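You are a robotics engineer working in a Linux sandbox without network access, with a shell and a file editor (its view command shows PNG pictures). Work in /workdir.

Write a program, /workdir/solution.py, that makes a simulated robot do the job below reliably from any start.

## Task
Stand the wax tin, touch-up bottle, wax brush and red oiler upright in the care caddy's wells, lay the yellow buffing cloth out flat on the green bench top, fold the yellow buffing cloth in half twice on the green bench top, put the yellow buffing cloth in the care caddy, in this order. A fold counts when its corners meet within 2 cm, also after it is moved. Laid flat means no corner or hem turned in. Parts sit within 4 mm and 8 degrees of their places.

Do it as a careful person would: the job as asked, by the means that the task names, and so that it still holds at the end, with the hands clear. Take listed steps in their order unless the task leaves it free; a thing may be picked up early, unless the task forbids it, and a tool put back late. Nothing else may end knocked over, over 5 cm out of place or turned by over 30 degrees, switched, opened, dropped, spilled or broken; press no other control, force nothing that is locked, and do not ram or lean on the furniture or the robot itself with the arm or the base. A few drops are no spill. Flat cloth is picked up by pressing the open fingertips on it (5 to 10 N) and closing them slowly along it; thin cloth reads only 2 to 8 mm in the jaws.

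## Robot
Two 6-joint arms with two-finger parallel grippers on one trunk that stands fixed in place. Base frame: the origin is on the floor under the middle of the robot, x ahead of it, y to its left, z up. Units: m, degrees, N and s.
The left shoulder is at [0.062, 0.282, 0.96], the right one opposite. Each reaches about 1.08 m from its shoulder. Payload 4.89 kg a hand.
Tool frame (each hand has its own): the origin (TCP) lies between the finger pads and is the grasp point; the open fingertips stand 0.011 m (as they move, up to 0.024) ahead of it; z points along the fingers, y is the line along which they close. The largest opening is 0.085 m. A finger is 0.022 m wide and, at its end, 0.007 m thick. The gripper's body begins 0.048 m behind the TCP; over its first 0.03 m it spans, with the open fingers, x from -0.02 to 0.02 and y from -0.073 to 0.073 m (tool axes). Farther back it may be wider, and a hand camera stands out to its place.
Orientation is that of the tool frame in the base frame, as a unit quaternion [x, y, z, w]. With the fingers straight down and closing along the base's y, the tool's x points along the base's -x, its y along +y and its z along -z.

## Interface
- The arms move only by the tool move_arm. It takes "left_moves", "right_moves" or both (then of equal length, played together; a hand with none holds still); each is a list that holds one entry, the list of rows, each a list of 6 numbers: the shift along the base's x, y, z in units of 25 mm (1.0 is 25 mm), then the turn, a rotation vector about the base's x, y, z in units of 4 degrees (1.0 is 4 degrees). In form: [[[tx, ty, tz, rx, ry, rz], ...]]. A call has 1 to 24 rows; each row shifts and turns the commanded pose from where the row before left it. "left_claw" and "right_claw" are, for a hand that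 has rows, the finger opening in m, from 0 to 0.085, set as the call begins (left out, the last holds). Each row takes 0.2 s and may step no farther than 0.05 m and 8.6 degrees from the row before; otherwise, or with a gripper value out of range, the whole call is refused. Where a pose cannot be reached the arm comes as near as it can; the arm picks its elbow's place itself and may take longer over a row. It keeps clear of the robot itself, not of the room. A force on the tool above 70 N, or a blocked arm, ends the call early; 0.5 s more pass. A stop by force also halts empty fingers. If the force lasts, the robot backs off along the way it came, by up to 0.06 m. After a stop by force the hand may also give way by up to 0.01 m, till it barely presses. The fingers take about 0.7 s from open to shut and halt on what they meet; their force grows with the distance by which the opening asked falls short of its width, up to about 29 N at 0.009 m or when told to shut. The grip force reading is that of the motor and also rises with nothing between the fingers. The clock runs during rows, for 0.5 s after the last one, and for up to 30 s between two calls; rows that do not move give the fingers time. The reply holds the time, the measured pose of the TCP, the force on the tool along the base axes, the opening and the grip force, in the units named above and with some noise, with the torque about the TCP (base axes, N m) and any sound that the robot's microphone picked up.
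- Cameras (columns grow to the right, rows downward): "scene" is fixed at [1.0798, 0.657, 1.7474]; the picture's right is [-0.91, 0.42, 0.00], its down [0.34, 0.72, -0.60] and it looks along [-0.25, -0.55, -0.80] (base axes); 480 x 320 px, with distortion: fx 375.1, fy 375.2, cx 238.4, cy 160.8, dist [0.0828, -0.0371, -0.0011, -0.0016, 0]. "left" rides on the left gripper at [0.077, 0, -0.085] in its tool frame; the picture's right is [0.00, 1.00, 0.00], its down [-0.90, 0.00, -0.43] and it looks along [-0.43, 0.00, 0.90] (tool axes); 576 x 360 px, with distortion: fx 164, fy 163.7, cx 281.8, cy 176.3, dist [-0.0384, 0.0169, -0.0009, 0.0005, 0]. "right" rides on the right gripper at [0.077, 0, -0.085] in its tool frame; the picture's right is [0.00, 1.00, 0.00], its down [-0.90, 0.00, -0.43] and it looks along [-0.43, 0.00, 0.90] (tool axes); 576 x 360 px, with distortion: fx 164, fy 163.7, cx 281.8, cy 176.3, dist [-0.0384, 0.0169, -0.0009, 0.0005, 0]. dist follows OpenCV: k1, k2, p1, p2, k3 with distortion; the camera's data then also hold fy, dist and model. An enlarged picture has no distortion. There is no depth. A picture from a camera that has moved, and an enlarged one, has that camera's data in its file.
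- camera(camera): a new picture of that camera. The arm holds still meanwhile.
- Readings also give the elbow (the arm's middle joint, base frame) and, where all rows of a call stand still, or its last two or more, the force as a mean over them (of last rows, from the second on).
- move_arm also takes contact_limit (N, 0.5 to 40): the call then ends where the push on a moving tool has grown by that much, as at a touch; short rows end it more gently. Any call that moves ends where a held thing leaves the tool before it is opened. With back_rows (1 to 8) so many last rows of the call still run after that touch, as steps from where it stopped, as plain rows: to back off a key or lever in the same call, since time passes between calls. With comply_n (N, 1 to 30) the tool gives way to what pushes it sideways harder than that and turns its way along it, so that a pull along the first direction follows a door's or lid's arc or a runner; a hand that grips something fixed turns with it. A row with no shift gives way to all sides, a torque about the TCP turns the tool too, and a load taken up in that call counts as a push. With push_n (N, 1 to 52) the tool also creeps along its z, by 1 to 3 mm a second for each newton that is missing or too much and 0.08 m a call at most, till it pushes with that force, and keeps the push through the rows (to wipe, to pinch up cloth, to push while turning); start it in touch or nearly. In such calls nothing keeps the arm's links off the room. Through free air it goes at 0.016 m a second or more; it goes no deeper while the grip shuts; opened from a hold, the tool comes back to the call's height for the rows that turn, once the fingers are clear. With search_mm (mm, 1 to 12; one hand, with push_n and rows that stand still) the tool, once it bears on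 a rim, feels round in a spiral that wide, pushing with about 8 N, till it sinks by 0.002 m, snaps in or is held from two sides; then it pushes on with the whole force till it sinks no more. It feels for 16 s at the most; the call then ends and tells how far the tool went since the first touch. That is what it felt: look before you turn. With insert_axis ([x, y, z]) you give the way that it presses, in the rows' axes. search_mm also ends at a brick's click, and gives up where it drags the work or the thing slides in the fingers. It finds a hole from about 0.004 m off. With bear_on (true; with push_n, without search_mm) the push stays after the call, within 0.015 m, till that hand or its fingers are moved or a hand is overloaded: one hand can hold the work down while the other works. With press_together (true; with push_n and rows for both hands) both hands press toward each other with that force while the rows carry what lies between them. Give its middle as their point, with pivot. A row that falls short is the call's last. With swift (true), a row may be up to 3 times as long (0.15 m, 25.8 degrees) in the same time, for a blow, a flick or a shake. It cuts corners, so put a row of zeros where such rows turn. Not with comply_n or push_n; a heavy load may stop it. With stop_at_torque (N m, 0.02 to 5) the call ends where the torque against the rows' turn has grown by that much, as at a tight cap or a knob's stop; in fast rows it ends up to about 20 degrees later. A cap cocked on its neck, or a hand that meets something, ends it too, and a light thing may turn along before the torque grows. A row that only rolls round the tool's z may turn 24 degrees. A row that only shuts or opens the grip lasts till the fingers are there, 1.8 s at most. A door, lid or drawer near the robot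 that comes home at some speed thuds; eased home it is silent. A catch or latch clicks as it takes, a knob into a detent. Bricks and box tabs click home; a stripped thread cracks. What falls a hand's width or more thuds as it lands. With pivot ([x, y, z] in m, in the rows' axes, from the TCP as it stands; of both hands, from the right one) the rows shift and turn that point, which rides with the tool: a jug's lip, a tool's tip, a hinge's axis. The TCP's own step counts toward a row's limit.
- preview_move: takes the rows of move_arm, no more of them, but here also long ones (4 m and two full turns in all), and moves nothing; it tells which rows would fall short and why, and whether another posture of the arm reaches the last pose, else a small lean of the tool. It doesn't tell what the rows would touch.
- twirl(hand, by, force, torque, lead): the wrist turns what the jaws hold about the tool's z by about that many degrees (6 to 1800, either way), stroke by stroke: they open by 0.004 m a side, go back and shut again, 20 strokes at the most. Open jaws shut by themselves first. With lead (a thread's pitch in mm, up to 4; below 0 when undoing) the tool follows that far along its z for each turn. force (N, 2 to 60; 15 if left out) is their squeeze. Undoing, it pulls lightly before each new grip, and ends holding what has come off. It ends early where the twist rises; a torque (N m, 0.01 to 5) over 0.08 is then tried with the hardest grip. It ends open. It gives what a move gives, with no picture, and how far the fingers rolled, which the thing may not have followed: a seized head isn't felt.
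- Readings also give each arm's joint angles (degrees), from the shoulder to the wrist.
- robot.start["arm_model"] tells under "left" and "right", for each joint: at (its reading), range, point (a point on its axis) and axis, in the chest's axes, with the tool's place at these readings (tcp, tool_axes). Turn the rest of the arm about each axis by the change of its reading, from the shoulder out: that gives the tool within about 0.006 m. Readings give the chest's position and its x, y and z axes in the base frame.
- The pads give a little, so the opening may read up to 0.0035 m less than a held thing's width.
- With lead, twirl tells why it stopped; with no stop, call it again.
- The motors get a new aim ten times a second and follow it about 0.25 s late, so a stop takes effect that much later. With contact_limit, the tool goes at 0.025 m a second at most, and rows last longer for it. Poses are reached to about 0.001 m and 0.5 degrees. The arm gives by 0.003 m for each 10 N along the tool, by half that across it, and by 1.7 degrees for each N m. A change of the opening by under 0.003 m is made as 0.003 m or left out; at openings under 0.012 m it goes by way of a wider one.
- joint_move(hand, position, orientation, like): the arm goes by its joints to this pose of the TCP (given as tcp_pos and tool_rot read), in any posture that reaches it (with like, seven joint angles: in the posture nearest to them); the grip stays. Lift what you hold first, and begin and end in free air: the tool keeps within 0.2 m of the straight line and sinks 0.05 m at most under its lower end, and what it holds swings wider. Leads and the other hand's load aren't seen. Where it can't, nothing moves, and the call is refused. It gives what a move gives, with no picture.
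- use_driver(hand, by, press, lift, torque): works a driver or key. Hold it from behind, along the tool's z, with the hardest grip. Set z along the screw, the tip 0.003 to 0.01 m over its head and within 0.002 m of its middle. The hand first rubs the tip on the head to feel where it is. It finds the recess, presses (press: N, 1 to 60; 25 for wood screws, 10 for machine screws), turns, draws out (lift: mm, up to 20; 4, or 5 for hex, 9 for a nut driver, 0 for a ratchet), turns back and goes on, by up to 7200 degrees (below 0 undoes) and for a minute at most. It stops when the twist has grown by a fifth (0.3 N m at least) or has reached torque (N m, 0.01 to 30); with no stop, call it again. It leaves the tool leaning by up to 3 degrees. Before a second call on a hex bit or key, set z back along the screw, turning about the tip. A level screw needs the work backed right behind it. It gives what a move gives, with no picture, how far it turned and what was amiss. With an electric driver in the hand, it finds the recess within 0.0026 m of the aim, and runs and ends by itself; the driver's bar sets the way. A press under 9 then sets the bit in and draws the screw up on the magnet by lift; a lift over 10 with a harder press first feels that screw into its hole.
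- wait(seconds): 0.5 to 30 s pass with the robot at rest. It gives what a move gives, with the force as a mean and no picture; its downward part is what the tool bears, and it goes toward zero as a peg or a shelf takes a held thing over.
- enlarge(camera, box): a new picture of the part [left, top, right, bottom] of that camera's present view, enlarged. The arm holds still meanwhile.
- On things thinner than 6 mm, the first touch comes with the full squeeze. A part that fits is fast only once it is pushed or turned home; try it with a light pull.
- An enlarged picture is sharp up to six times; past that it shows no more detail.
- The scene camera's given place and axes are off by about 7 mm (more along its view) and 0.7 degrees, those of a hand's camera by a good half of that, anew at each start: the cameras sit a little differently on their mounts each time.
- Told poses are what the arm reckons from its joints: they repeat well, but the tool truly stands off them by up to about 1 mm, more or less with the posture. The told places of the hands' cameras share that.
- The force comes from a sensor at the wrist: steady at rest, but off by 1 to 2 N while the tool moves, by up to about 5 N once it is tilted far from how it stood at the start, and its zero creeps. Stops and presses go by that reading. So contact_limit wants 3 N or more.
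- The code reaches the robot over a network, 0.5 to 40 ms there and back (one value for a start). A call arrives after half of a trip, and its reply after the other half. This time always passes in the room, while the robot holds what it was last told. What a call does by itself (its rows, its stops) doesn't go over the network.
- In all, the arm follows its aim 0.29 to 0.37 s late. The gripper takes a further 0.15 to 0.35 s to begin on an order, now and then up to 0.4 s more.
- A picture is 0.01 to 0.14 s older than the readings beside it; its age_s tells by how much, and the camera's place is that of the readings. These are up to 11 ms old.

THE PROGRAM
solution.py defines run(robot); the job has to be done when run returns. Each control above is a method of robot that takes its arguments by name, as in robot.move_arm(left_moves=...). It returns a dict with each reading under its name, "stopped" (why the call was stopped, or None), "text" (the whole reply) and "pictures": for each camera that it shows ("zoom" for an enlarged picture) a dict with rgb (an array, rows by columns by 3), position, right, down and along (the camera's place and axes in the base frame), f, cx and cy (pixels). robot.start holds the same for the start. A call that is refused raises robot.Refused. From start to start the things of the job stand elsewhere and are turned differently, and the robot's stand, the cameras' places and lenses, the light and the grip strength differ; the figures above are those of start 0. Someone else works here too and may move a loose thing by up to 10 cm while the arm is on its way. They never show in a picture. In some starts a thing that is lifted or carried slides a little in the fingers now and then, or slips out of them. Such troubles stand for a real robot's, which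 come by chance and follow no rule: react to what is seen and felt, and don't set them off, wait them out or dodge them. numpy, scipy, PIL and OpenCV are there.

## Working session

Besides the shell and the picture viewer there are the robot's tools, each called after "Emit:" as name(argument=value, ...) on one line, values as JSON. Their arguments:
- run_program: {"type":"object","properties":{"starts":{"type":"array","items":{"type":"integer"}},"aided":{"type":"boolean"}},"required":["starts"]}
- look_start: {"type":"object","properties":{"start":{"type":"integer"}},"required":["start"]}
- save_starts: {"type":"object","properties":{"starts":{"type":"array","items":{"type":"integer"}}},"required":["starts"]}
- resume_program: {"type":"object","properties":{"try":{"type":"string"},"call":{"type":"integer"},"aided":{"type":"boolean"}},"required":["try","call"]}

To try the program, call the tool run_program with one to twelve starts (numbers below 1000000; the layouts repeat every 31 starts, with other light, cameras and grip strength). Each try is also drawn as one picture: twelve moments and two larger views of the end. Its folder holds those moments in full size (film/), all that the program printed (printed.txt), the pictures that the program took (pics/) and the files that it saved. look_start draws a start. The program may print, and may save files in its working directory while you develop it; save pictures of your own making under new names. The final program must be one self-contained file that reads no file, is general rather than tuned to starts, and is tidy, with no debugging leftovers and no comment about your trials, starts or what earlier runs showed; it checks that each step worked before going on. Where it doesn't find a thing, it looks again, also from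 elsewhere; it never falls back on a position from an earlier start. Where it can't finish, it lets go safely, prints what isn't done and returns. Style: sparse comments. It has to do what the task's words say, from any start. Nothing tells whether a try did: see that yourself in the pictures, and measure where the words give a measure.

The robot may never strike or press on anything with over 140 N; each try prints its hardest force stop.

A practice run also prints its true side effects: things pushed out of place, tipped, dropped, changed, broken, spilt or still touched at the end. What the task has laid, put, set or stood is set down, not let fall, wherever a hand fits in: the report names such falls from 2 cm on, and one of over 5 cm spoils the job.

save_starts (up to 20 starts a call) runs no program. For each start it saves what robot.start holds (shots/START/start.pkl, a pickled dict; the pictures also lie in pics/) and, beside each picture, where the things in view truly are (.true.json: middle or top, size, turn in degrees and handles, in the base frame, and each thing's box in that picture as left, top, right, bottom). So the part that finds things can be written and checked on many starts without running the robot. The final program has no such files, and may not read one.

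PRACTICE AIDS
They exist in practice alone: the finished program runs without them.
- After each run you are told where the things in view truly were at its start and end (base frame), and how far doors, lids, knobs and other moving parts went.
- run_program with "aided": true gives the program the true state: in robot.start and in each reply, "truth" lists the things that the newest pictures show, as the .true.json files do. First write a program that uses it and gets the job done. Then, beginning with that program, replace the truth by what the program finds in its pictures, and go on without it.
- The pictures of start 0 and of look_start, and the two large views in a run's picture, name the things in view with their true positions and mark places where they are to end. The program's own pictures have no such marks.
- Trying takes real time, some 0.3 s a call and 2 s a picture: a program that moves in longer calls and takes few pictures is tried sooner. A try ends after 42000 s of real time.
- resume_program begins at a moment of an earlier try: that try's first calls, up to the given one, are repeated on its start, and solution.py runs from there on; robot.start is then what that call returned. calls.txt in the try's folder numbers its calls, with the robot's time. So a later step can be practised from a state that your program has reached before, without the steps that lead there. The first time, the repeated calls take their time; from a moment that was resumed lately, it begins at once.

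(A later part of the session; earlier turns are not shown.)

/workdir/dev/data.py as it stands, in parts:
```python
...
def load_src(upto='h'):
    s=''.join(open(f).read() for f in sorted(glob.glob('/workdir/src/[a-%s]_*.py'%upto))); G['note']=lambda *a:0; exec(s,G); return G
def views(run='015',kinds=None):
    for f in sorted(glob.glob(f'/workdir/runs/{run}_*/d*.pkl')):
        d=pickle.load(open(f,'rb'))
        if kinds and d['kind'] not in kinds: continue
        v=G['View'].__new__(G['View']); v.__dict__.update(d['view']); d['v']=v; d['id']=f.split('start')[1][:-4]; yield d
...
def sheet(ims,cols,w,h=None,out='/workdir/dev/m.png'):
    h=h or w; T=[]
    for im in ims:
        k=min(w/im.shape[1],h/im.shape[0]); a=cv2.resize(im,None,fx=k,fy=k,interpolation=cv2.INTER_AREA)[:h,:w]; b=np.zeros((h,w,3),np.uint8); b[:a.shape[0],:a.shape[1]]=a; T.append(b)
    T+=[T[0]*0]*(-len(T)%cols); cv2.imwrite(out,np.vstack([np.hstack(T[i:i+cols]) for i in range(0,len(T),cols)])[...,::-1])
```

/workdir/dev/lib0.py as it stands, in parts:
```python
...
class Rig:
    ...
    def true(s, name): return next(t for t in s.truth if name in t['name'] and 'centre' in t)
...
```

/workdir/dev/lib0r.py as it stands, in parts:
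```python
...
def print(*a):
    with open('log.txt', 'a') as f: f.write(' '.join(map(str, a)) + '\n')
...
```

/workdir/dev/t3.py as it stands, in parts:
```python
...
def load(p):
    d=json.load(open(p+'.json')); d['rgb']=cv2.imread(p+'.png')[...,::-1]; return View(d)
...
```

```bash
cd /workdir; cat src/f_items.py; cat dev/stubs.py; cat dev/data.py; cat dev/devlib.py; cat dev/build.sh
```

```text
# ---------------------------------------------------------------- standing the items in their wells

Plan = namedtuple('Plan', 'cost hand lean height yaw_from yaw_to')


def well(world, name):
    return in_caddy(world.caddy, ITEMS[name].well, WELL_ROW, FLOOR_Z)


def opening(name, spare):
    return min(2 * ITEMS[name].radius + spare, .085)


def grip_pose(name, foot, yaw, lean, height):
    """The pose that holds a standing item with the fingertips at a height above its foot."""
    R = tool(yaw, lean)
    pad = foot + UP * (height + .011 * abs(np.sin(np.radians(lean))) + .012 * np.cos(np.radians(lean)))
    return pad - R[:, 2] * (tip(opening(name, 0)) - .012), R


def grip_yaws(world, hand, name, foot, lean, height, spare):
    """(cost, yaw) for each heading at which the hand can get at an item."""
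    options = []
    for offset in range(-160, 161, 10):
        yaw = radial(hand, foot) + offset
        pose = grip_pose(name, foot, yaw, lean, height)
        if reachable(hand, pose) and reachable(hand, shifted(pose, .08 * UP), 12):
            room = min(world.clearance(arm_balls(hand, shifted(pose, z * UP), opening(name, spare)), [name])
                       for z in (0, .02))
            if room > .003:
                options.append((60 * max(.02 - room, 0) + abs(offset) / 600
                                + max(30 - joints(hand, pose)[2], 0) / 40, yaw))
    return options


def plan_carry(world, hand, name, goal):
    plans = []
    for lean in (0, 8, -8, 15, -15, 22, -22, 28, -28, 35, -35):
        for rank, height in enumerate(ITEMS[name].grips):
            cost = abs(lean) / 22 + .3 * rank
            if plans and cost >= min(plans).cost:
                continue
            here = grip_yaws(world, hand, name, world.feet[name], lean, height, .028)
            there = grip_yaws(world, hand, name, goal, lean, height, .008) if here else []
            plans += [Plan(cost + a + b + abs(yaw_a - yaw_b) / 600, hand, lean, height, yaw_a, yaw_b)
                      for a, yaw_a in here for b, yaw_b in there]
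    return min(plans, default=None)


def distance_to_posts(world, points, name):
    posts = np.array([post for other, posts in world.posts.items() if other != name for post in posts] + [(9, 9, 0, 0)])
    return (norm(points[..., None, :2] - posts[:, :2]) - posts[:, 2]).min(-1)


def free_spot(world, name, near):
    """A place on the bench, clear of everything and in reach of both hands."""
    spots = grid(world.front + np.arange(.06, .2, .02), np.arange(-.16, .21, .02), [BENCH_Z]).reshape(-1, 3)
    room = np.minimum(distance_to_posts(world, spots, name), world.caddy_distance(spots))
    return spots[np.argmin(norm(spots - near) + 20 * np.maximum(ITEMS[name].radius + .055 - room, 0))]


def low_routes(world, name, start, goal):
    """Ways for an item's foot that pass between the other things, the best first."""
    bends = grid(world.front + np.arange(.04, .5, .04), np.arange(world.right + .04, world.left, .04), [0]).reshape(-1, 3)
    bends = np.vstack([(start + goal) / 2, bends])
    t = np.linspace(0, 1, 17)[1:, None]
    routes = np.concatenate([start + t * (bends[:, None] - start), bends[:, None] + t * (goal - bends[:, None])], 1)
    room = distance_to_posts(world, routes, name) - ITEMS[name].radius
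    wanted = np.minimum(.035, .004 + .5 * np.minimum(norm((routes - start)[..., :2]), norm((routes - goal)[..., :2])))
    cost = norm((bends - start)[:, :2]) + norm((bends - goal)[:, :2]) + 10 * np.maximum(wanted - room, 0).max(1)
    routes[..., 2] = BENCH_Z + np.clip(.06 + .6 * (ITEMS[name].radius - world.caddy_distance(routes)), .015, .04)
    return [routes[i] for i in np.argsort(cost) if (room[i] > wanted[i] / 2).all()][:25]


def gripped(rig, hand, name):
    return -.006 < rig.width(hand) - opening(name, 0) < .003


def take(rig, name, plan):
    hand = plan.hand

    def pose(up=0.):
        return shifted(grip_pose(name, rig.world.feet[name], plan.yaw_from, plan.lean, plan.height), up * UP)

    rig.rise([hand], .12)
    rig.move({hand: [pose(.115 - plan.height)]}, claw={hand: opening(name, .028)})
    look_at_item(rig, hand, name, .012)
    rig.move({hand: [pose(ITEMS[name].height + .008 - plan.height)]}, skip=[name])
    if rig.move({hand: [pose()]}, skip=[name], touch=5):
        raise Trouble(f'the fingers met something over the {name}')
    look_at_item(rig, hand, name, .008)
    rig.move({hand: [pose()]}, skip=[name])
    rig.still({hand: 0})
    if not gripped(rig, hand, name):
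        raise Trouble(f'the {name} is not in the hand')


def bring(rig, name, plan, goal):
    """Carry the held item to over a goal: low between the other things, else over them."""
    hand, start = plan.hand, rig.world.feet[name]
    high = [above(start + t * (goal - start), .1) for t in np.linspace(0, 1, 5)] + [above(goal, .04)]
    for route in low_routes(rig.world, name, start, goal) + [high]:
        feet = [above(start, route[0][2] - BENCH_Z), *route]
        way = np.r_[0, np.cumsum(norm(np.diff(feet, axis=0)[:, :2]))]
        turned = np.clip((way / (way[-1] + 1e-6) - .1) / .7, 0, 1)
        path = [grip_pose(name, foot, plan.yaw_from + t * (plan.yaw_to - plan.yaw_from), plan.lean, plan.height)
                for foot, t in zip(feet, turned)]
        if not rig.fault(rig.track({hand: path}, .16), skip=[name]):
            rig.move({hand: path}, .16, skip=[name])
            break
    else:
        raise Trouble(f'there is no way to carry the {name}')
    if not gripped(rig, hand, name):
        raise Trouble(f'the {name} slipped out')


def release(rig, name, hand, foot):
    rig.still({hand: opening(name, .01)})
    rig.world.place(name, foot)
    rig.rise([hand], .12, skip=[name])


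def set_down(rig, name, plan, spot):
    bring(rig, name, plan, spot)
    pose = grip_pose(name, spot, plan.yaw_to, plan.lean, plan.height)
    rig.move({plan.hand: [shifted(pose, -.006 * UP)]}, skip=[name], touch=4)
    release(rig, name, plan.hand, spot)


def insert(rig, name, plan):
    """Lower the held item into its well, feeling for the opening if it lands on the rim."""
    hand, world = plan.hand, rig.world
    for _ in range(3):
        bring(rig, name, plan, well(world, name))
        world.place(name, well(world, name))
        plan = plan._replace(yaw_from=plan.yaw_to)
        look_at_caddy(rig, hand)
        if norm(well(world, name) - world.feet[name]) < .008:
            break
    else:
        raise Trouble('the caddy does not stay put')
    seat = grip_pose(name, well(world, name), plan.yaw_to, plan.lean, plan.height)
    rig.move({hand: [shifted(seat, .034 * UP)]}, skip=[name])
    rig.move({hand: [shifted(seat, -.004 * UP)]}, skip=[name, 'caddy'], touch=5)
    note('   down', name, ((rig.pose(hand)[0] - seat[0]) * 1000).round(1))  #DEV
    if rig.pose(hand)[0][2] > seat[0][2] + .005:
        rig.call('move_arm', **{hand + '_moves': [[[0.] * 6] * 5]}, push_n=8, search_mm=5, insert_axis=[0, 0, -1])
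        note('   searched', ((rig.pose(hand)[0] - seat[0]) * 1000).round(1))  #DEV
    if rig.pose(hand)[0][2] > seat[0][2] + .015:
        raise Trouble(f'the {name} does not go into its well')
    release(rig, name, hand, well(world, name))
    look_at_item(rig, hand, name, .008)


def seated(world, name):
    return name in world.feet and norm(world.feet[name] - well(world, name)) < .005


def put_back(rig, name, plan):
    """After a mishap: stand a held item on the bench and draw the hands back."""
    hand = plan.hand
    if gripped(rig, hand, name):
        foot = rig.pose(hand)[0] - grip_pose(name, vec(0, 0, 0), rig.yaw(hand), plan.lean, plan.height)[0]
        rig.world.place(name, foot)
        spot = free_spot(rig.world, name, foot)
        yaws = grip_yaws(rig.world, hand, name, spot, plan.lean, plan.height, .008) or [(0, radial(hand, spot))]
        set_down(rig, name, plan._replace(yaw_from=rig.yaw(hand), yaw_to=min(yaws)[1]), spot)
    else:
        rig.still({hand: max(rig.width(hand), opening(name, .01))})
        rig.rise([hand], .12, skip=[name])


def stand_in_well(rig, name):
    world = rig.world
    for _ in range(8):
        if seated(world, name):
            return
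        plan = None
        try:
            if name not in world.feet:
                raise Trouble(f'the {name} is not to be seen')
            plan = plan_carry(world, 'right', name, well(world, name))
            note('ITEM', name, rig.n, plan and np.round(plan[2:], 3))  #DEV
            if plan:
                rig.park('left')
                take(rig, name, plan)
                insert(rig, name, plan)
                continue
            spot = free_spot(world, name, world.feet[name])
            plan = plan_carry(world, 'left', name, spot)
            if not plan:
                raise Trouble(f'neither hand can get at the {name}')
            rig.park('right')
            take(rig, name, plan)
            set_down(rig, name, plan, spot)
        except Trouble as trouble:
            note('TROUBLE', trouble)  #DEV
            if plan:
                put_back(rig, name, plan)
            find_things(rig)
    if not seated(world, name):
        raise Trouble(f'the {name} is not in its well')

import pickle
_V=[]
def save(kind,rig,view,**k):
    _V.append(dict(kind=kind,view=dict(view.__dict__),truth=rig.truth,poses={h:(*rig.pose(h),rig.width(h)) for h in SIDE},**k)); pickle.dump(_V[-1],open('d%02d.pkl'%len(_V),'wb'))
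def true_foot(rig,name):
    t=true(rig,name); return t and vec(*t['centre'][:2],t['foot_top_z'][0])
def find_things(rig):
    W=rig.world; rig.rise(SIDE,.14)
    rig.move({h:[(vec(.78,s*.24,1.06),tool(0,8))] for h,s in SIDE.items()},claw={h:.085 for h in SIDE})
    for h,s in list(SIDE.items())+[('scene',0)]:
        save('survey',rig,rig.picture(h,cube(vec(.88,s*.26,.76),.31,.32 if s else .6,0)),hand=h)
        if s: save('whole',rig,rig.picture(h),hand=h)
        b=true(rig,'bench','top'); c=true(rig,'caddy'); t=true(rig,'cloth')
        if b: b=b['top']; W.front,W.back,W.right,W.left=b[0]-.315,b[0]+.315,b[1]-.51,b[1]+.51
        if c: W.caddy=vec(*c['centre'][:2],c['yaw'])
        if t: c=t['centre']; W.posts['cloth']=[(c[0],c[1]+d,.05,.81) for d in (-.06,0,.06)]
        for n in ITEMS:
            if true_foot(rig,n) is not None: W.place(n,true_foot(rig,n))
def look_at_item(rig,hand,name,reach):
    f=rig.world.feet[name]; it=ITEMS[name]
    save('item',rig,rig.picture(hand,cube(f+UP*it.height/2,it.radius+.02,it.radius+.02,it.height/2)),hand=hand,name=name,guess=f)
    g=true_foot(rig,name)
    if g is None or norm(g-f)>reach: raise Trouble('moved %s'%name)
    rig.world.place(name,g)
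def look_at_caddy(rig,hand):
    W=rig.world; save('caddy',rig,rig.picture(hand,np.array([in_caddy(W.caddy,u,w,RIM_Z) for u,w in cube(vec(0,0),.125,.165)])),hand=hand,guess=W.caddy)
    c=true(rig,'caddy'); W.caddy=vec(*c['centre'][:2],c['yaw'])
def run(robot):
    rig=Rig(robot)
    for h in SIDE: rig.calibrate(h)
    find_things(rig)
    for name in ITEMS: stand_in_well(rig,name)
    find_things(rig); note('ITEMS DONE',rig.n,rig.now['time_s'])
import pickle,glob,sys,numpy as np,cv2,os
G={}
def load_src(upto='h'):
    s=''.join(open(f).read() for f in sorted(glob.glob('/workdir/src/[a-%s]_*.py'%upto))); G['note']=lambda *a:0; exec(s,G); return G
def views(run='015',kinds=None):
    for f in sorted(glob.glob(f'/workdir/runs/{run}_*/d*.pkl')):
        d=pickle.load(open(f,'rb'))
        if kinds and d['kind'] not in kinds: continue
        v=G['View'].__new__(G['View']); v.__dict__.update(d['view']); d['v']=v; d['id']=f.split('start')[1][:-4]; yield d
def tr(d,name,key='centre'): return next((t for t in d['truth'] or [] if name in t['name'] and key in t),None)
def sheet(ims,cols,w,h=None,out='/workdir/dev/m.png'):
    h=h or w; T=[]
    for im in ims:
        k=min(w/im.shape[1],h/im.shape[0]); a=cv2.resize(im,None,fx=k,fy=k,interpolation=cv2.INTER_AREA)[:h,:w]; b=np.zeros((h,w,3),np.uint8); b[:a.shape[0],:a.shape[1]]=a; T.append(b)
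    T+=[T[0]*0]*(-len(T)%cols); cv2.imwrite(out,np.vstack([np.hstack(T[i:i+cols]) for i in range(0,len(T),cols)])[...,::-1])


import time
_T0=time.time()
def note(*a):
    with open('log.txt','a') as f: f.write(' '.join(map(str,a))+'\n')
Rig.n=0; Rig.truth=None
def trace(rig,control,r):
    rig.n+=1
    if r.get('truth'): rig.truth=r['truth']
    extra=[l for l in r['text'].split('\n') if not l.startswith(('time_s','left_','right_','chest','left joints','right joints','taken','stops so far')) and 'times; it has' not in l and 'as much as was asked' not in l]
    if extra: note('   !',rig.n,control,' | '.join(extra)[:260])
def true(rig,name,key='centre'):
    return next((t for t in rig.truth or [] if name in t['name'] and key in t),None)
_K=[0]
def keep(view,marks=(),line=None,tag=''):
    im=view.rgb[...,::-1].copy()
    if line is not None: cv2.polylines(im,[view.px(line).round().astype(np.int32)],True,(255,0,255),1)
    for c in marks:
        a,b=view.px(np.array([c.point,c.point+.02*c.inward])).round().astype(int); cv2.line(im,tuple(a),tuple(b),(255,0,0),1,cv2.LINE_AA); cv2.putText(im,'%.1f'%c.flaw,tuple(a+(4,-4)),0,.5,(255,255,255),1,cv2.LINE_AA)
    _K[0]+=1; cv2.imwrite('v%02d_%s.jpg'%(_K[0],tag),im)
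def show_cloth(rig,view=None,P=None):
    if view is not None: keep(view,corners_of(view,P)[:5],None,'survey')
    elif rig.truth: rig.picture('scene')
    t=true(rig,'cloth')
    if t: note('   cloth',[[round(1000*x) for x in (c[0],c[1],c[2]-.74)] for c in t['own_corners']],t['lies_open'],'top',round(1000*(t['top_z']-.74)),'t=%.0f/%.0f'%(rig.now['time_s'],time.time()-_T0))
def show_corner(rig,hand,view,c):
    keep(view,[c],None,hand); t=true(rig,'cloth'); s=''
    if t:
        C=np.array(t['own_corners']); k=np.argmin(norm(C-c.point)); s='true %d off %s'%(k,((C[k]-c.point)*1000).round())
    note('   corner',hand,c.point[:2].round(3),'az %.0f angle %.0f flaw %.1f'%(azimuth(c.inward),c.angle,c.flaw),s)
def true_world(rig):
    rig.picture('scene'); W=rig.world; b=true(rig,'bench','top')['top']; c=true(rig,'caddy')
    W.front,W.back,W.right,W.left=b[0]-.315,b[0]+.315,b[1]-.51,b[1]+.51; W.caddy=vec(*c['centre'][:2],c['yaw'])
    for n,r,h,u in (('tin',.028,.041,-.0747),('bottle',.018,.086,-.0075),('brush',.013,.083,.0451),('oiler',.011,.084,.0911)):
        W.posts[n]=[(*in_caddy(W.caddy,u,WELL_ROW,0)[:2],r,FLOOR_Z+h)]
#!/bin/bash
# build.sh MAIN : dev build of solution.py
cd /workdir
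cat src/[a-y]_*.py dev/devlib.py $@ dev/guard2.py > solution.py && python3 -c "import solution"
```

```bash
cd /workdir; cat src/g_clothsee.py src/h_cloth.py
```

```text
# ---------------------------------------------------------------- seeing the cloth

CLOTH = 0.33
Corner = namedtuple('Corner', 'point inward angle flaw')


def tints(view):
    """Log ratios of red and of blue to green."""
    logs = view.logs()
    return logs[..., 0] - logs[..., 1], logs[..., 2] - logs[..., 1]


def yellow_contour(view):
    red, blue = tints(view)
    mask = cv2.morphologyEx(((red > 0) & (blue < -.43)).astype(np.uint8), cv2.MORPH_CLOSE, np.ones((3, 3), np.uint8))
    contours = cv2.findContours(mask, cv2.RETR_EXTERNAL, cv2.CHAIN_APPROX_NONE)[0]
    contour = max(contours, key=cv2.contourArea, default=None)
    if contour is None or cv2.contourArea(contour) < 150:
        raise Trouble('the cloth is not in view')
    return contour[:, 0].astype(float)


def outline(view, height=.002):
    """The cloth's outline on the bench, anticlockwise, a point every millimetre."""
    P = view.on(yellow_contour(view), BENCH_Z + height)
    P = gaussian_filter1d(P, 1., axis=0, mode='wrap')
    if cv2.contourArea(P[:, :2].astype(np.float32), True) < 0:
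        P = P[::-1]
    P = np.vstack([P, P[:1]])
    along = np.r_[0, np.cumsum(norm(np.diff(P, axis=0)))]
    return np.stack([np.interp(np.arange(0, along[-1], .001), along, P[:, i]) for i in range(3)], -1)


def area(P):
    return cv2.contourArea(P[:, :2].astype(np.float32))


def fit_line(points):
    """Middle, direction (first point to last) and scatter."""
    middle = points.mean(0)
    _, spread, axes = np.linalg.svd(points - middle, full_matrices=False)
    return middle, axes[0] * np.sign(axes[0] @ (points[-1] - points[0])), spread[1] / np.sqrt(len(points))


def meet(p, d, q, e):
    return p + d * cross(q - p, e)[2] / (cross(d, e)[2] + 1e-9)


def corners_of(view, P):
    """Pointed places of an outline, those most like a flat corner of the cloth first."""
    ahead, behind = np.roll(P, -16, 0) - P, np.roll(P, 16, 0) - P
    bend = np.where(np.cross(ahead, behind)[:, 2] > 0, angle(ahead, behind), 180)
    red, grey = tints(view)[0], view.logs().mean(2)
    found = []
    for i in np.flatnonzero((bend == minimum_filter1d(bend, 25, mode='wrap')) & (bend < 145)):
        (p, d, rough_a), (q, e, rough_b) = [fit_line(P[(i + s * np.arange(5, 30)) % len(P)]) for s in (1, -1)]
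        opening, inward = angle(d, e), unit(unit(p - P[i]) + unit(q - P[i]))
        near = P[(i + np.arange(-8, 9)) % len(P)]
        point = near[np.argmin(near @ inward)]
        around = point + .01 * heading(azimuth(-inward) + span(90, 30))
        if (sample(red, view.px(around)) < -.06).mean() < .8:
            continue
        inside = point + np.vstack([r * heading(azimuth(inward) + span(30, 10)) for r in (.012, .02, .028, .036)])
        blunt = min(norm(near - meet(p, d, q, e)).min(), .02)
        flaw = (max(blunt - .0015, 0) / .002 + max(rough_a + rough_b - .0005, 0) / .001 + max(opening - 97, 0) / 12
                + max(78 - opening, 0) / 20 + sample(grey, view.px(inside)).std() / .12)
        found.append(Corner(point, inward, opening, flaw))
    return sorted(found, key=lambda c: c.flaw)


def quadrangle(P):
    """The four corners, anticlockwise, of the straight sides that fit an outline best."""
    a = np.argmax(norm(P - P.mean(0)))
    P = np.roll(P, -a, 0)
    c = np.argmax(norm(P - P[0]))
    offset = np.cross(P[c] - P[0], P - P[0])[:, 2]
    ends = [0, np.argmin(offset), c, np.argmax(offset), len(P)]
    if min(np.diff(ends)) < 40:
        return None
    lines = [fit_line(P[i + (j - i) // 8:j - (j - i) // 8])[:2] for i, j in zip(ends, ends[1:])]
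    return np.array([meet(*lines[i - 1], *lines[i]) for i in range(4)])


def sides(Q):
    return norm(np.roll(Q, -1, 0) - Q)


def unevenness(P):
    """How far an outline is from that of the cloth lying flat; up to 1 is flat."""
    Q = quadrangle(P)
    if Q is None:
        return 99.
    blunt = max(norm(P - corner).min() for corner in Q)
    skew = abs(norm(Q[0] - Q[2]) - norm(Q[1] - Q[3]))
    note('   shape', (sides(Q) * 1000).round(), 'blunt %.0f skew %.0f area %.3f' % (blunt * 1000, skew * 1000, area(P) / CLOTH ** 2))  #DEV
    return max(blunt / .009, (CLOTH - sides(Q).min()) / .014, skew / .035, (1 - area(P) / CLOTH ** 2) / .05)


# ---------------------------------------------------------------- handling the cloth

JAW = .044
HELD = .04


def work_middle(world):
    """Where the cloth is to lie flat: at the front of the bench, left of the caddy."""
    caddy = max(in_caddy(world.caddy, u, w, 0)[1] for u, w in cube(vec(0, 0), *CADDY_HALF))
    return above((world.front + .19, min(max(caddy + .26, .11), world.left - .19)), 0)


def holds(rig, hand):
    return .0012 < rig.width(hand) < .025


def need_hold(rig, *hands):
    for hand in hands:
        if not holds(rig, hand):
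            raise Trouble(f'the cloth is not in the {hand} hand')


def survey(rig, spot, half=.25):
    """Look down on the cloth with the left hand; gives the picture and the outline."""
    rig.park('right')
    rig.rise(['left'], .12)
    for _ in range(3):
        eye = above((min(spot[0] + .02, .95), np.clip(spot[1], 0, .5)), .14 + half / 2)
        rig.move({'left': [pointing('left', eye, 0)]}, claw={'left': .085})
        view = rig.picture('left', cube(spot, half, half, 0))
        try:
            P = outline(view)
            uv = view.px(P)
            if uv.min() > 2 and np.all(uv.max(0) < view.size - 3):
                break
        except Trouble:
            pass
        P = outline(rig.picture('left'))
        spot, half = (P.min(0) + P.max(0)) / 2, half + .04
    else:
        raise Trouble('the cloth is not wholly in view')
    show_cloth(rig, view, P)  #DEV
    return view, P


def on_cloth(point, yaw, lean, jaw):
    """The pose with both fingertips on the bench, either side of a point."""
    R = tool(yaw, lean)
    return above(point, .011 * abs(np.sin(np.radians(lean)))) - tip(jaw) * R[:, 2], R


def corner_pose(rig, hand, corner, jaw=JAW):
    """Astride a corner, closing along its bisector, the outer finger just off its tip."""
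    for skew in (0, -12, 12, -25, 25):
        yaw = azimuth(corner.inward) + 90 * SIDE[hand] + skew
        for lean in sorted(range(-39, 40, 3), key=abs):
            pose = on_cloth(corner.point + (jaw / 2 - .002) * corner.inward, yaw, lean, jaw)
            if (reachable(hand, pose, 20) and reachable(hand, shifted(pose, .09 * UP), 10)
                    and rig.world.clearance(arm_balls(hand, pose, jaw)) > .003):
                return pose
    raise Trouble(f'the {hand} hand cannot get at the corner at {corner.point.round(2)}')


def closer_look(rig, hand, corner, within=.035):
    view = rig.picture(hand, cube(corner.point, .06, .06, 0))
    near = [c for c in corners_of(view, outline(view)) if norm(c.point - corner.point) < within]
    if not near:
        raise Trouble('the corner is not where it was')
    corner = min(near, key=lambda c: c.flaw + norm(c.point - corner.point) / .015)
    show_corner(rig, hand, view, corner)  #DEV
    return corner


def press_and_close(rig, poses, jaw):
    """Press the open fingertips on the cloth and close them along it."""
    claw = {hand: jaw for hand in poses}
    rig.move({hand: [shifted(pose, .05 * UP), shifted(pose, .012 * UP)] for hand, pose in poses.items()}, .12, claw)
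    for hand, pose in poses.items():
        rig.move({hand: [shifted(pose, -.005 * UP)]}, touch=4)
    rig.still(claw, 1, push_n=7)
    rig.still({hand: 0 for hand in poses}, 3, push_n=7)
    note('   pinch', *['%s %.4f lean %.0f z %.4f F %.1f' % (h, rig.width(h), angle(p[1][:, 2], -UP), rig.tips(h)[2], rig.now[h + '_wrist_force'][2]) for h, p in poses.items()])  #DEV
    return all(holds(rig, hand) for hand in poses)


def pinch(rig, hand, corner):
    """Take a corner, with a larger bite after each miss."""
    for jaw in (JAW, .054, .066):
        rig.rise([hand], .085)
        rig.reach(hand, shifted(corner_pose(rig, hand, corner, jaw), .09 * UP), .07)
        corner = closer_look(rig, hand, corner)
        if press_and_close(rig, {hand: corner_pose(rig, hand, corner, jaw)}, jaw):
            return
        rig.still({hand: jaw})
    raise Trouble('the corner will not be pinched')


def let_go(rig, *hands, jaw=JAW):
    rig.still({hand: jaw for hand in hands}, 4)
    rig.rise(hands, .09, speed=.15)


def carry(rig, stops, speed=.2):
    """Lead the holding hands through stops: for each hand a list of (fingertip point, yaw)."""
    rig.move({hand: [pointing(hand, *stop) for stop in path] for hand, path in stops.items()}, speed)
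    need_hold(rig, *stops)


def carry_between(rig, stops, turned=0, speed=.15):
    """The same for both hands: stops are (middle, span)."""
    carry(rig, {hand: [(middle + vec(0, s * length / 2, 0), -s * turned) for middle, length in stops]
                for hand, s in SIDE.items()}, speed)


def stretch(rig, middle, turned):
    """Hold the cloth up between the hands and draw it taut; gives the span."""
    rig.rise(SIDE, .08)
    line, start = rig.tips('left') - rig.tips('right'), (rig.tips('left') + rig.tips('right')) / 2
    length, slant = norm(line[:2]), azimuth(line)
    slack = np.clip(length - .02, .235, .3)
    carry(rig, {hand: [(start + t * (middle - start) + s * (length + t * (slack - length)) / 2 * heading(slant + t * (90 - slant)),
                        (1 - t) * rig.yaw(hand) - t * s * turned) for t in (.25, .5, .75, 1)] for hand, s in SIDE.items()})
    rig.move({hand: [pointing(hand, middle + vec(0, s * .215, 0), -s * turned)] for hand, s in SIDE.items()}, touch=3)
    need_hold(rig, *SIDE)
    length = norm(rig.tips('left') - rig.tips('right'))
    note('   taut %.3f' % length, rig.width('left'), rig.width('right'))  #DEV
    show_cloth(rig)  #DEV
    return length


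def hanging_length(rig):
    """How far the cloth hangs below the left hand, seen from the right one."""
    top = rig.tips('left')
    view = rig.picture('right')
    rays = view.ray(yellow_contour(view))
    level = unit((top - view.pos) * (1, 1, 0))
    ahead = rays @ level
    heights = view.pos[2] + rays[:, 2] * ((top - view.pos) @ level) / np.maximum(ahead, .1)
    return float(np.clip(top[2] - heights.min(), .15, .46))


def draw_out(rig, corner):
    """Hang the cloth from the left hand, trail it on the bench and take its end with the right."""
    x, y, _ = work_middle(rig.world) - (.03, .14, 0)
    pinch(rig, 'left', corner)
    rig.rise(['left'], .12)
    watch = above((x - .22, y - .16), .24)
    toward = azimuth(vec(x, y) - watch[:2])
    rig.move({'left': [pointing('left', above((x, y), .48), 0)], 'right': [(watch, tool(toward, 65))]}, rest=2)
    need_hold(rig, 'left')
    length = hanging_length(rig)
    note('   hangs %.3f' % length)  #DEV
    show_cloth(rig)  #DEV
    stops = [(0, length + .01), (.08, length - .05), (.22, length - .1), (.3, max(length - .22, .06))]
    carry(rig, {'left': [(above((x, y + dy), height), 0) for dy, height in stops]}, .16)
    end = above((x, y + .06), 0)
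    rig.move({'right': [pointing('right', above(end + (.03, -.02, 0), .16), 0)]}, claw={'right': .085})
    view = rig.picture('right', cube(end, .13, .13, 0))
    tips = [c for c in corners_of(view, outline(view)) if norm(c.point - end) < .16 and c.inward[1] > 0]
    if not tips:
        raise Trouble('the end of the cloth is not to be seen')
    pinch(rig, 'right', min(tips, key=lambda c: c.point[1] / .012 + c.flaw))


def lay_flat(rig, length, way):
    """With a hem taut between the hands, trail the cloth over the bench and let it go."""
    middle = work_middle(rig.world)
    end = middle + (way * (CLOTH / 2 - .7 * HELD), 0, .005)
    start = end + (-way * (.39 if way > 0 else .34), 0, .275)
    carry_between(rig, [(start + .05 * UP, length - .005), (start, length - .005), (end, length - .005)], 45 * way)
    show_cloth(rig)  #DEV
    let_go(rig, *SIDE)


def hem_pairs(rig, corners):
    """Pairs of corners (left hand's, right hand's) that may end one hem, likeliest first."""
    pairs = []
    for a in corners:
        for b in corners:
            line = a.point - b.point
            way = np.sign(cross(line, a.inward + b.inward)[2])
            if .17 < norm(line) < CLOTH + .03 and 10 < azimuth(line) < 150:
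                try:
                    grips = [arm_balls(hand, corner_pose(rig, hand, c), .07) for hand, c in zip(SIDE, (a, b))]
                except Trouble:
                    continue
                if gap(*grips) > .035:
                    square = (angle(a.inward, heading(azimuth(-line) - 45 * way))
                              + angle(b.inward, heading(azimuth(line) + 45 * way)))
                    pairs.append((a.flaw + b.flaw + abs(CLOTH - norm(line)) / .04 + square / 40, way, a, b))
    return sorted(pairs, key=lambda pair: pair[0])


def give_up_hold(rig):
    """Lower whatever the hands still hold onto the bench, let it go and draw back."""
    middle = work_middle(rig.world)
    hands = [hand for hand in SIDE if holds(rig, hand)]
    empty = [hand for hand in SIDE if hand not in hands]
    if empty:
        rig.still({hand: .06 for hand in empty})
        rig.park(*empty)
    high = [hand for hand in hands if rig.tips(hand)[2] > BENCH_Z + .03]
    if high:
        rig.move({hand: [pointing(hand, middle + (0, SIDE[hand] * .11, height), rig.yaw(hand))
                         for height in (rig.tips(hand)[2] - BENCH_Z, .025)] for hand in hands}, .15)
    if hands:
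        let_go(rig, *hands, jaw=.05)
        rig.park(*hands)
```

```bash
cd /workdir; cat src/i_fold.py; cat dev/x4.py; cat dev/guard2.py dev/att.py dev/sm3.sh; python3 -c "
import json
d=json.load(open('shots/0/pics/000_scene.true.json'))
print(json.dumps(d)[:3500])"
```

```text
# ---------------------------------------------------------------- folding and stowing

def line_poses(rig, ends, way, moves, jaw):
    """Poses for both hands astride the ends of a line, fit for the moves that follow."""
    def options(hand, point):
        poses = [(abs(lean) / 12 + abs(wrap(yaw - radial(hand, point))) / 120, on_cloth(point, yaw, lean, jaw))
                 for yaw in azimuth(way) + vec(90, -90) for lean in range(-36, 37, 6)]
        return [(cost, pose) for cost, pose in poses if rig.world.clearance(arm_balls(hand, pose, jaw)) > .003
                and all(reachable(hand, shifted(pose, move), 14) for move in moves)]

    pairs = [(a + b, {'left': left, 'right': right}) for p, q in (ends, ends[::-1])
             for rights in [options('right', q)] for a, left in options('left', p) for b, right in rights]
    for _, poses in sorted(pairs, key=lambda pair: pair[0]):
        if all(gap(*[arm_balls(hand, shifted(pose, move), jaw) for hand, pose in poses.items()]) > .018 for move in moves):
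            return poses
    raise Trouble('the hands cannot both get at the fold line')


def fold(rig, Q, way, shift):
    """Pinch both ends of the line that halves the cloth, lift it and lay it over along way."""
    Q = min((np.roll(Q, k, 0) for k in range(4)), key=lambda Q: angle(Q[1] - Q[0], way))
    ends = np.array([Q[0] + Q[1], Q[2] + Q[3]]) / 2
    along = unit(ends[1] - ends[0])
    way = cross(along, UP)
    jaw = .05
    hang = (CLOTH - jaw) / 2
    stops = ((0, 0), (0, hang + .02), (shift - .22, hang + .02), (shift - .2, hang - .015), (shift - .17, hang - .02),
             (shift, .006))
    moves = [ahead * way + height * UP for ahead, height in stops]
    poses = line_poses(rig, ends + .014 * vec(1, -1)[:, None] * along, way, moves, jaw)
    rig.park(*SIDE)
    for hand in sorted(poses, key=lambda hand: -poses[hand][0][0]):
        rig.reach(hand, shifted(poses[hand], .09 * UP), jaw)
    if not press_and_close(rig, poses, jaw):
        raise Trouble('the fold line will not be pinched')
    show_cloth(rig)  #DEV
    rig.move({hand: [shifted(pose, move) for move in moves[1:3]] for hand, pose in poses.items()}, .12, rest=3)
    show_cloth(rig)  #DEV
    need_hold(rig, *SIDE)
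    rig.move({hand: [shifted(pose, move) for move in moves[3:]] for hand, pose in poses.items()}, .1)
    show_cloth(rig)  #DEV
    let_go(rig, *SIDE, jaw=.04)


def tray_paths(rig, jaw):
    """Ways to trail the folded cloth along a diagonal of the tray, the best first."""
    paths = []
    middle = in_caddy(rig.world.caddy, 0, TRAY_ROW, FLOOR_Z)
    hang = CLOTH / np.sqrt(2) - jaw - .01
    for diagonal in (-45, -135, 45, 135):
        way = heading(rig.world.caddy[2] + diagonal)
        end = middle + (hang - CLOTH / np.sqrt(8)) * way + .01 * UP
        stops = [end - (hang + .03) * way + (hang + .05) * UP, end - (hang + .03) * way + (hang - .02) * UP, end]
        for facing in (90, -90):
            try:
                path = [pointing('right', stop, azimuth(way) + facing) for stop in stops]
            except Trouble:
                continue
            if rig.world.clearance(arm_balls('right', path[-1], jaw), ['caddy']) > .004:
                paths.append(((diagonal > 0) + angle(path[-1][1][:, 2], -UP) / 20, facing, path))
    return sorted(paths, key=lambda path: path[0])


def stow(rig, stack, inward):
    """Take the folded cloth by its four corners and trail it into the tray."""
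    jaw = .05
    rig.park('left')
    for _, facing, path in tray_paths(rig, jaw):
        poses = [on_cloth(stack + (jaw / 2 + .008) * inward, azimuth(-inward) + facing, lean, jaw)
                 for lean in sorted(range(-30, 31, 3), key=abs)]
        poses = [pose for pose in poses if reachable('right', pose, 20) and reachable('right', shifted(pose, .09 * UP))]
        if poses:
            break
    else:
        raise Trouble('the right hand cannot bring the cloth into the caddy')
    rig.rise(['right'], .1)
    rig.move({'right': [shifted(poses[0], .09 * UP)]}, claw={'right': jaw})
    if not press_and_close(rig, {'right': poses[0]}, jaw):
        raise Trouble('the folded cloth will not be pinched')
    lifted = pointing('right', above(rig.tips('right') + .08 * inward, .28), rig.yaw('right'))
    rig.move({'right': [lifted, pointing('right', above(path[0][0], .28), attitude('right', path[0])[0]), path[0]]}, .15, rest=3)
    show_cloth(rig)  #DEV
    need_hold(rig, 'right')
    rig.move({'right': path[1:]}, .1, skip=['caddy'])
    rig.still({'right': .04}, 4)
    rig.rise(['right'], .14, speed=.15, skip=['caddy'])

_items=run
def own(rig):
    rig.picture('scene'); t=true(rig,'cloth')
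    if not t: rig.picture('left'); t=true(rig,'cloth')
    return np.array(t['own_corners'])
def lower_diagonal(rig,length,variant):
    M=work_middle(rig.world)+(.02,0,0); C=own(rig); k=np.argmin(norm(C-rig.tips('right'))); B,D=(k+1)%4,(k+3)%4; out=[]
    for slack in (.005,.04,.08,.13,.18):
        carry_between(rig,[(M+.36*UP,length-slack)]); rig.call('wait',seconds=.8); C=own(rig); out.append(((C[B]-C[D])*1000).round().astype(int).tolist()[:2])
    note('   WINGS',out,'low %.3f'%(C[[B,D],2].min()-.74)); slack=(.06,.11,.16)[variant%3]
    carry_between(rig,[(M+.36*UP,length-slack),(M+.12*UP,length-slack),(M+.008*UP,length-.02)],speed=.12); show_cloth(rig); let_go(rig,*SIDE)
def is_true(rig,c): return norm(own.C[:,:2]-c.point[:2]).min()<.014
def corner_fold(rig,Q,sweep):
    M=Q.mean(0); far={h:max(Q,key=lambda q:q[0]+s*q[1]) for h,s in SIDE.items()}; near={h:max(Q,key=lambda q:-q[0]+s*q[1]) for h,s in SIDE.items()}
    for h in SIDE: pinch(rig,h,Corner(far[h],unit(M-far[h]),90,0))
    stops={}
    for h,s in SIDE.items():
        a=rig.tips(h); b=above(near[h]+HELD*unit(M-near[h]),.008); stops[h]=[(a+t*(b-a)+z*UP,-s*y) for t,z,y in ((.15,.05,60),(.5,.1,90),(.85,.05,120),(1,0,135))]
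    carry(rig,stops,.1); show_cloth(rig); rig.still({h:JAW for h in SIDE},4)
    if sweep: show_cloth(rig); rig.move({h:[shifted(rig.pose(h),.05*unit(near[h]-M)*(1,1,0))] for h in SIDE},.06)
    rig.rise(SIDE,.09,speed=.15)
def run(robot):
    rig=Rig(robot); variant=int(abs(robot.start['pictures']['scene']['position'][0])*1e4); note('VARIANT',variant%3,variant//3%4)
    for h in SIDE: rig.calibrate(h)
    find_things(rig)
    for name in ITEMS: stand_in_well(rig,name)
    find_things(rig); note('ITEMS DONE',rig.n,rig.now['time_s']); rig.world.posts.pop('cloth',0)
    for rnd in range(6):
        try:
            view,P=survey(rig,work_middle(rig.world)); t=true(rig,'cloth'); own.C=np.array(t['own_corners']); u=unevenness(P)
            corners=corners_of(view,P); good=[c for c in corners if is_true(rig,c)]; pairs=hem_pairs(rig,corners)
            ids=lambda p:[int(np.argmin(norm(own.C-c.point))) if is_true(rig,c) else -9 for c in p[2:]]
            note('ROUND',rnd,'call',rig.n,'open',t['lies_open'],'area %.2f uneven %.1f'%(area(P)/CLOTH**2,u),'flaws',[('%.1f'%c.flaw)+'*'*bool(is_true(rig,c)) for c in corners[:5]],'pairs',[(round(float(p[0]),1),ids(p)) for p in pairs[:3]])
            if t['lies_open']>=.9 and sides(own.C).min()>.305: break
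            if rnd==5: return
            pairs=[p for p in pairs if min(ids(p))>=0 and sum(ids(p))%2==1 and p[0]<9]
            if pairs:
                _,way,a,b=pairs[0]; pinch(rig,'left',a); pinch(rig,'right',b)
                length=stretch(rig,work_middle(rig.world)+(-.1*way,0,.34),45*way)
            else:
                draw_out(rig,(good or corners)[0]); way=1; length=stretch(rig,work_middle(rig.world)+(.02,0,.34),0)
            if length<.31: lay_flat(rig,length,way)
            else: lower_diagonal(rig,length,variant+rnd)
        except Trouble as e: note('TROUBLE',e); give_up_hold(rig)
    note('FLAT',rig.n); Q=quadrangle(P); v=variant//3%4
    if v<2: fold(rig,Q,vec(1,0,0),-.02)
    else: corner_fold(rig,Q,v==3)
    view,P=survey(rig,work_middle(rig.world)-(.06,0,0),.22); note('FOLD1',rig.n); unevenness(P)
    fold(rig,quadrangle(P),vec(0,1,0),.02)
    view,P=survey(rig,work_middle(rig.world)-(.06,.06,0),.16); note('FOLD2',rig.n); unevenness(P); Q=quadrangle(P)
    stack=min(Q,key=lambda q:q[0]+q[1]); stow(rig,stack,unit(Q.mean(0)-stack))
    keep(rig.picture('right',cube(in_caddy(rig.world.caddy,0,TRAY_ROW,FLOOR_Z),.16,.16,0)),tag='survey'); show_cloth(rig); note('STOWED'); rig.park('right')

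_run=run
def run(robot):
    try: _run(robot)
    except Exception:
        import traceback; note('CRASH',traceback.format_exc())
    note('real %.0f'%(time.time()-_T0))

def attach(robot):
    rig=Rig(robot); rig.lens=dict(rig.lens)
    for h in ('scene','left','right'): rig.lens[h]=robot.camera(camera=h)['pictures'][h]
    rig.now=robot.wait(seconds=.5); true_world(rig)
    for h in SIDE:
        if rig.width(h)>.08: rig.calibrate(h)
    note('ITEMS DONE',work_middle(rig.world)); return rig
def own(rig):
    rig.picture('scene'); return np.array(true(rig,'cloth')['own_corners'])
cd /workdir; h=$1; shift; for s in $@; do echo "$s $(python3 -W ignore dev/mock.py $s /workdir/dev/$h 2>&1| tail -2 | tr '\n' ' ') $(grep -E '^(VARIANT|TROUBLE|[A-Za-z]*Error|<run|FLAT|FOLD|STOWED)' /tmp/mock/log.txt | cut -c1-110 | tr '\n' ' ')"; done 2>&1 | cut -c1-300
{"time_s": 0.0, "things": [{"name": "care caddy", "centre": [0.886, -0.219, 0.753], "size": [0.224, 0.3, 0.026], "yaw": 78.0, "tilt": 0, "foot_top_z": [0.74, 0.766], "box": [136, 102, 231, 169]}, {"name": "small wax tin", "centre": [0.764, -0.012, 0.76], "size": [0.056, 0.056, 0.041], "yaw": 125.0, "tilt": 0, "foot_top_z": [0.74, 0.781], "box": [230, 153, 248, 173]}, {"name": "touch-up bottle", "centre": [0.763, 0.406, 0.783], "size": [0.036, 0.036, 0.086], "yaw": -152.0, "tilt": 0, "foot_top_z": [0.74, 0.826], "box": [298, 265, 315, 287]}, {"name": "wax brush", "centre": [0.685, 0.385, 0.782], "size": [0.027, 0.027, 0.083], "yaw": -161.0, "tilt": 0, "foot_top_z": [0.74, 0.823], "box": [321, 246, 336, 267]}, {"name": "red oiler", "centre": [0.689, 0.136, 0.782], "size": [0.022, 0.022, 0.084], "yaw": -166.0, "tilt": 0, "foot_top_z": [0.74, 0.824], "box": [276, 177, 285, 196]}, {"name": "yellow buffing cloth", "centre": [0.849,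 0.241, 0.761], "corners": [[0.802, 0.156, 0.754], [0.845, 0.138, 0.742], [0.892, 0.35, 0.755], [0.841, 0.358, 0.751]], "top_z": 0.802, "own_corners": [[0.796, 0.24, 0.741], [0.845, 0.138, 0.742], [0.79, 0.226, 0.768], [0.847, 0.356, 0.741]], "lies_open": 0.17, "box": [229, 206, 272, 284]}, {"name": "green bench top", "top": [0.92, -0.025, 0.74], "size": [1.02, 0.63], "yaw": -90.0}, {"name": "care caddy", "top": [0.923, -0.227, 0.746], "size": [0.212, 0.212], "yaw": 78.0}, {"name": "model drawer", "centre": [0.704, 0.645, 0.765], "size": [0.092, 0.092, 0.05], "yaw": -93.0, "tilt": 0, "foot_top_z": [0.74, 0.79]}]}
```

```bash
cd /workdir/dev; cat > /tmp/a.py <<'E'
from data import *
load_src('d')
D=list(views('015',['survey']))
print(len(D)); 
ims=[d['v'].rgb for d in D if d['hand']!='scene']
ids=[d['id'] for d in D if d['hand']!='scene']
sel=[0,1,8,9,20,21,30,31]
print([ids[i] for i in sel])
sheet([ims[i] for i in sel],2,576,358)
E
python3 /tmp/a.py 2>&1 || PYTHONPATH=. python3 /tmp/a.py
```

```text
Traceback (most recent call last):
  File "/tmp/a.py", line 1, in <module>
    from data import *
ModuleNotFoundError: No module named 'data'Traceback (most recent call last):
  File "/tmp/a.py", line 1, in <module>
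    from data import *
  File "/workdir/dev/data.py", line 1, in <module>
    import pickle,glob,sys,numpy as np,cv2,os
ModuleNotFoundError: No module named 'cv2'
```

View /workdir/dev/m.png

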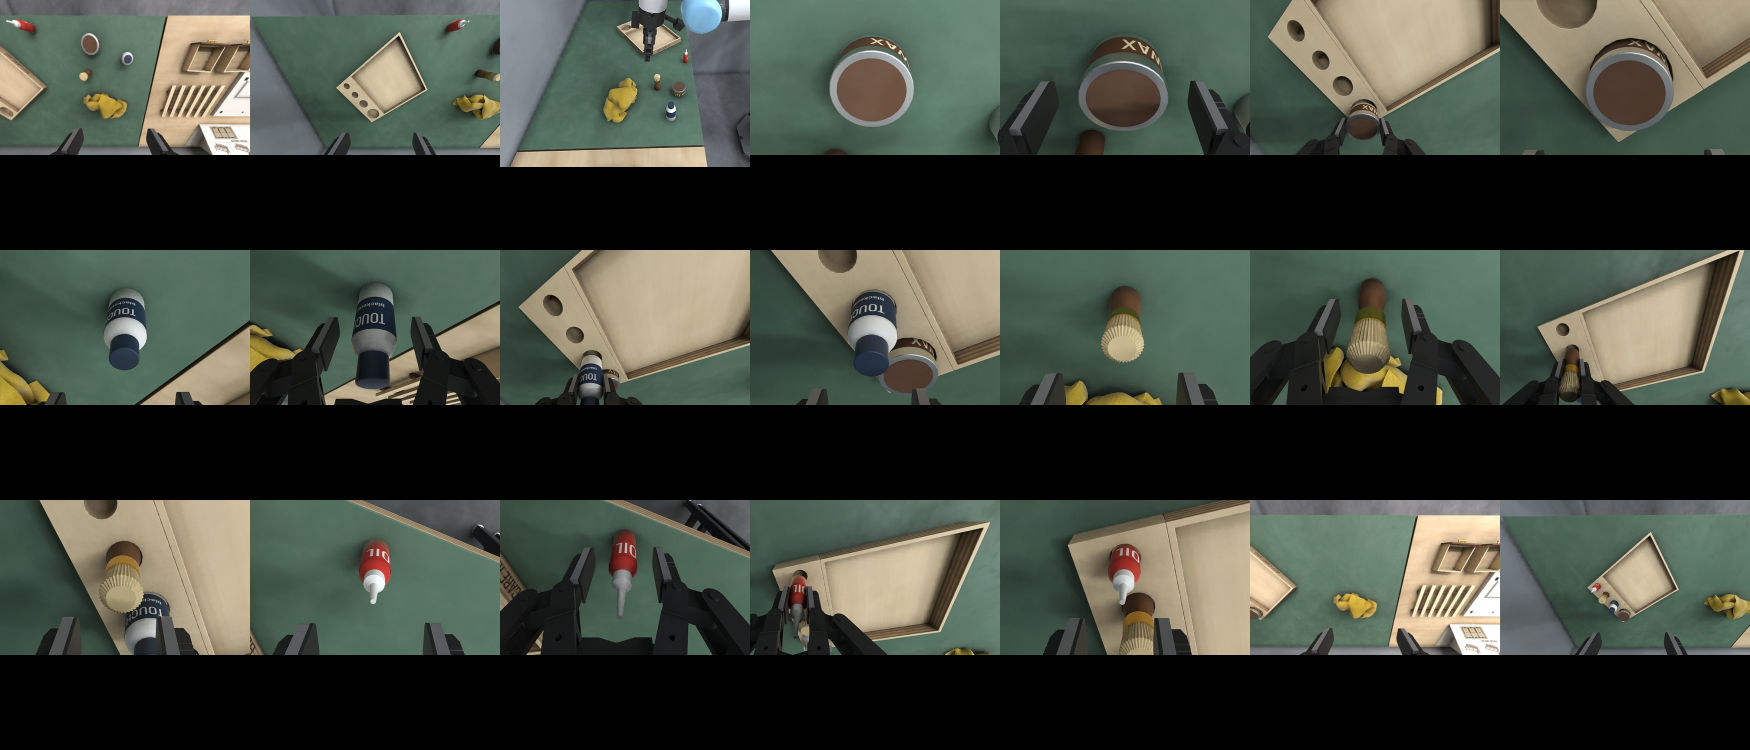

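```bash
cd /workdir/dev; echo $PYTHONPATH; python3 - <<'E'
from data import *
load_src('d')
D=list(views('015',['survey']))
print(len(D)); 
ims=[d['v'].rgb for d in D if d['hand']!='scene']
ids=[d['id'] for d in D if d['hand']!='scene']
sel=[0,1,8,9,20,21]
print([ids[i] for i in sel])
sheet([ims[i] for i in sel],2,576,358)
E
```

```text
81
['32/d01', '32/d03', '35/d01', '35/d03', '41/d01', '41/d03']
```

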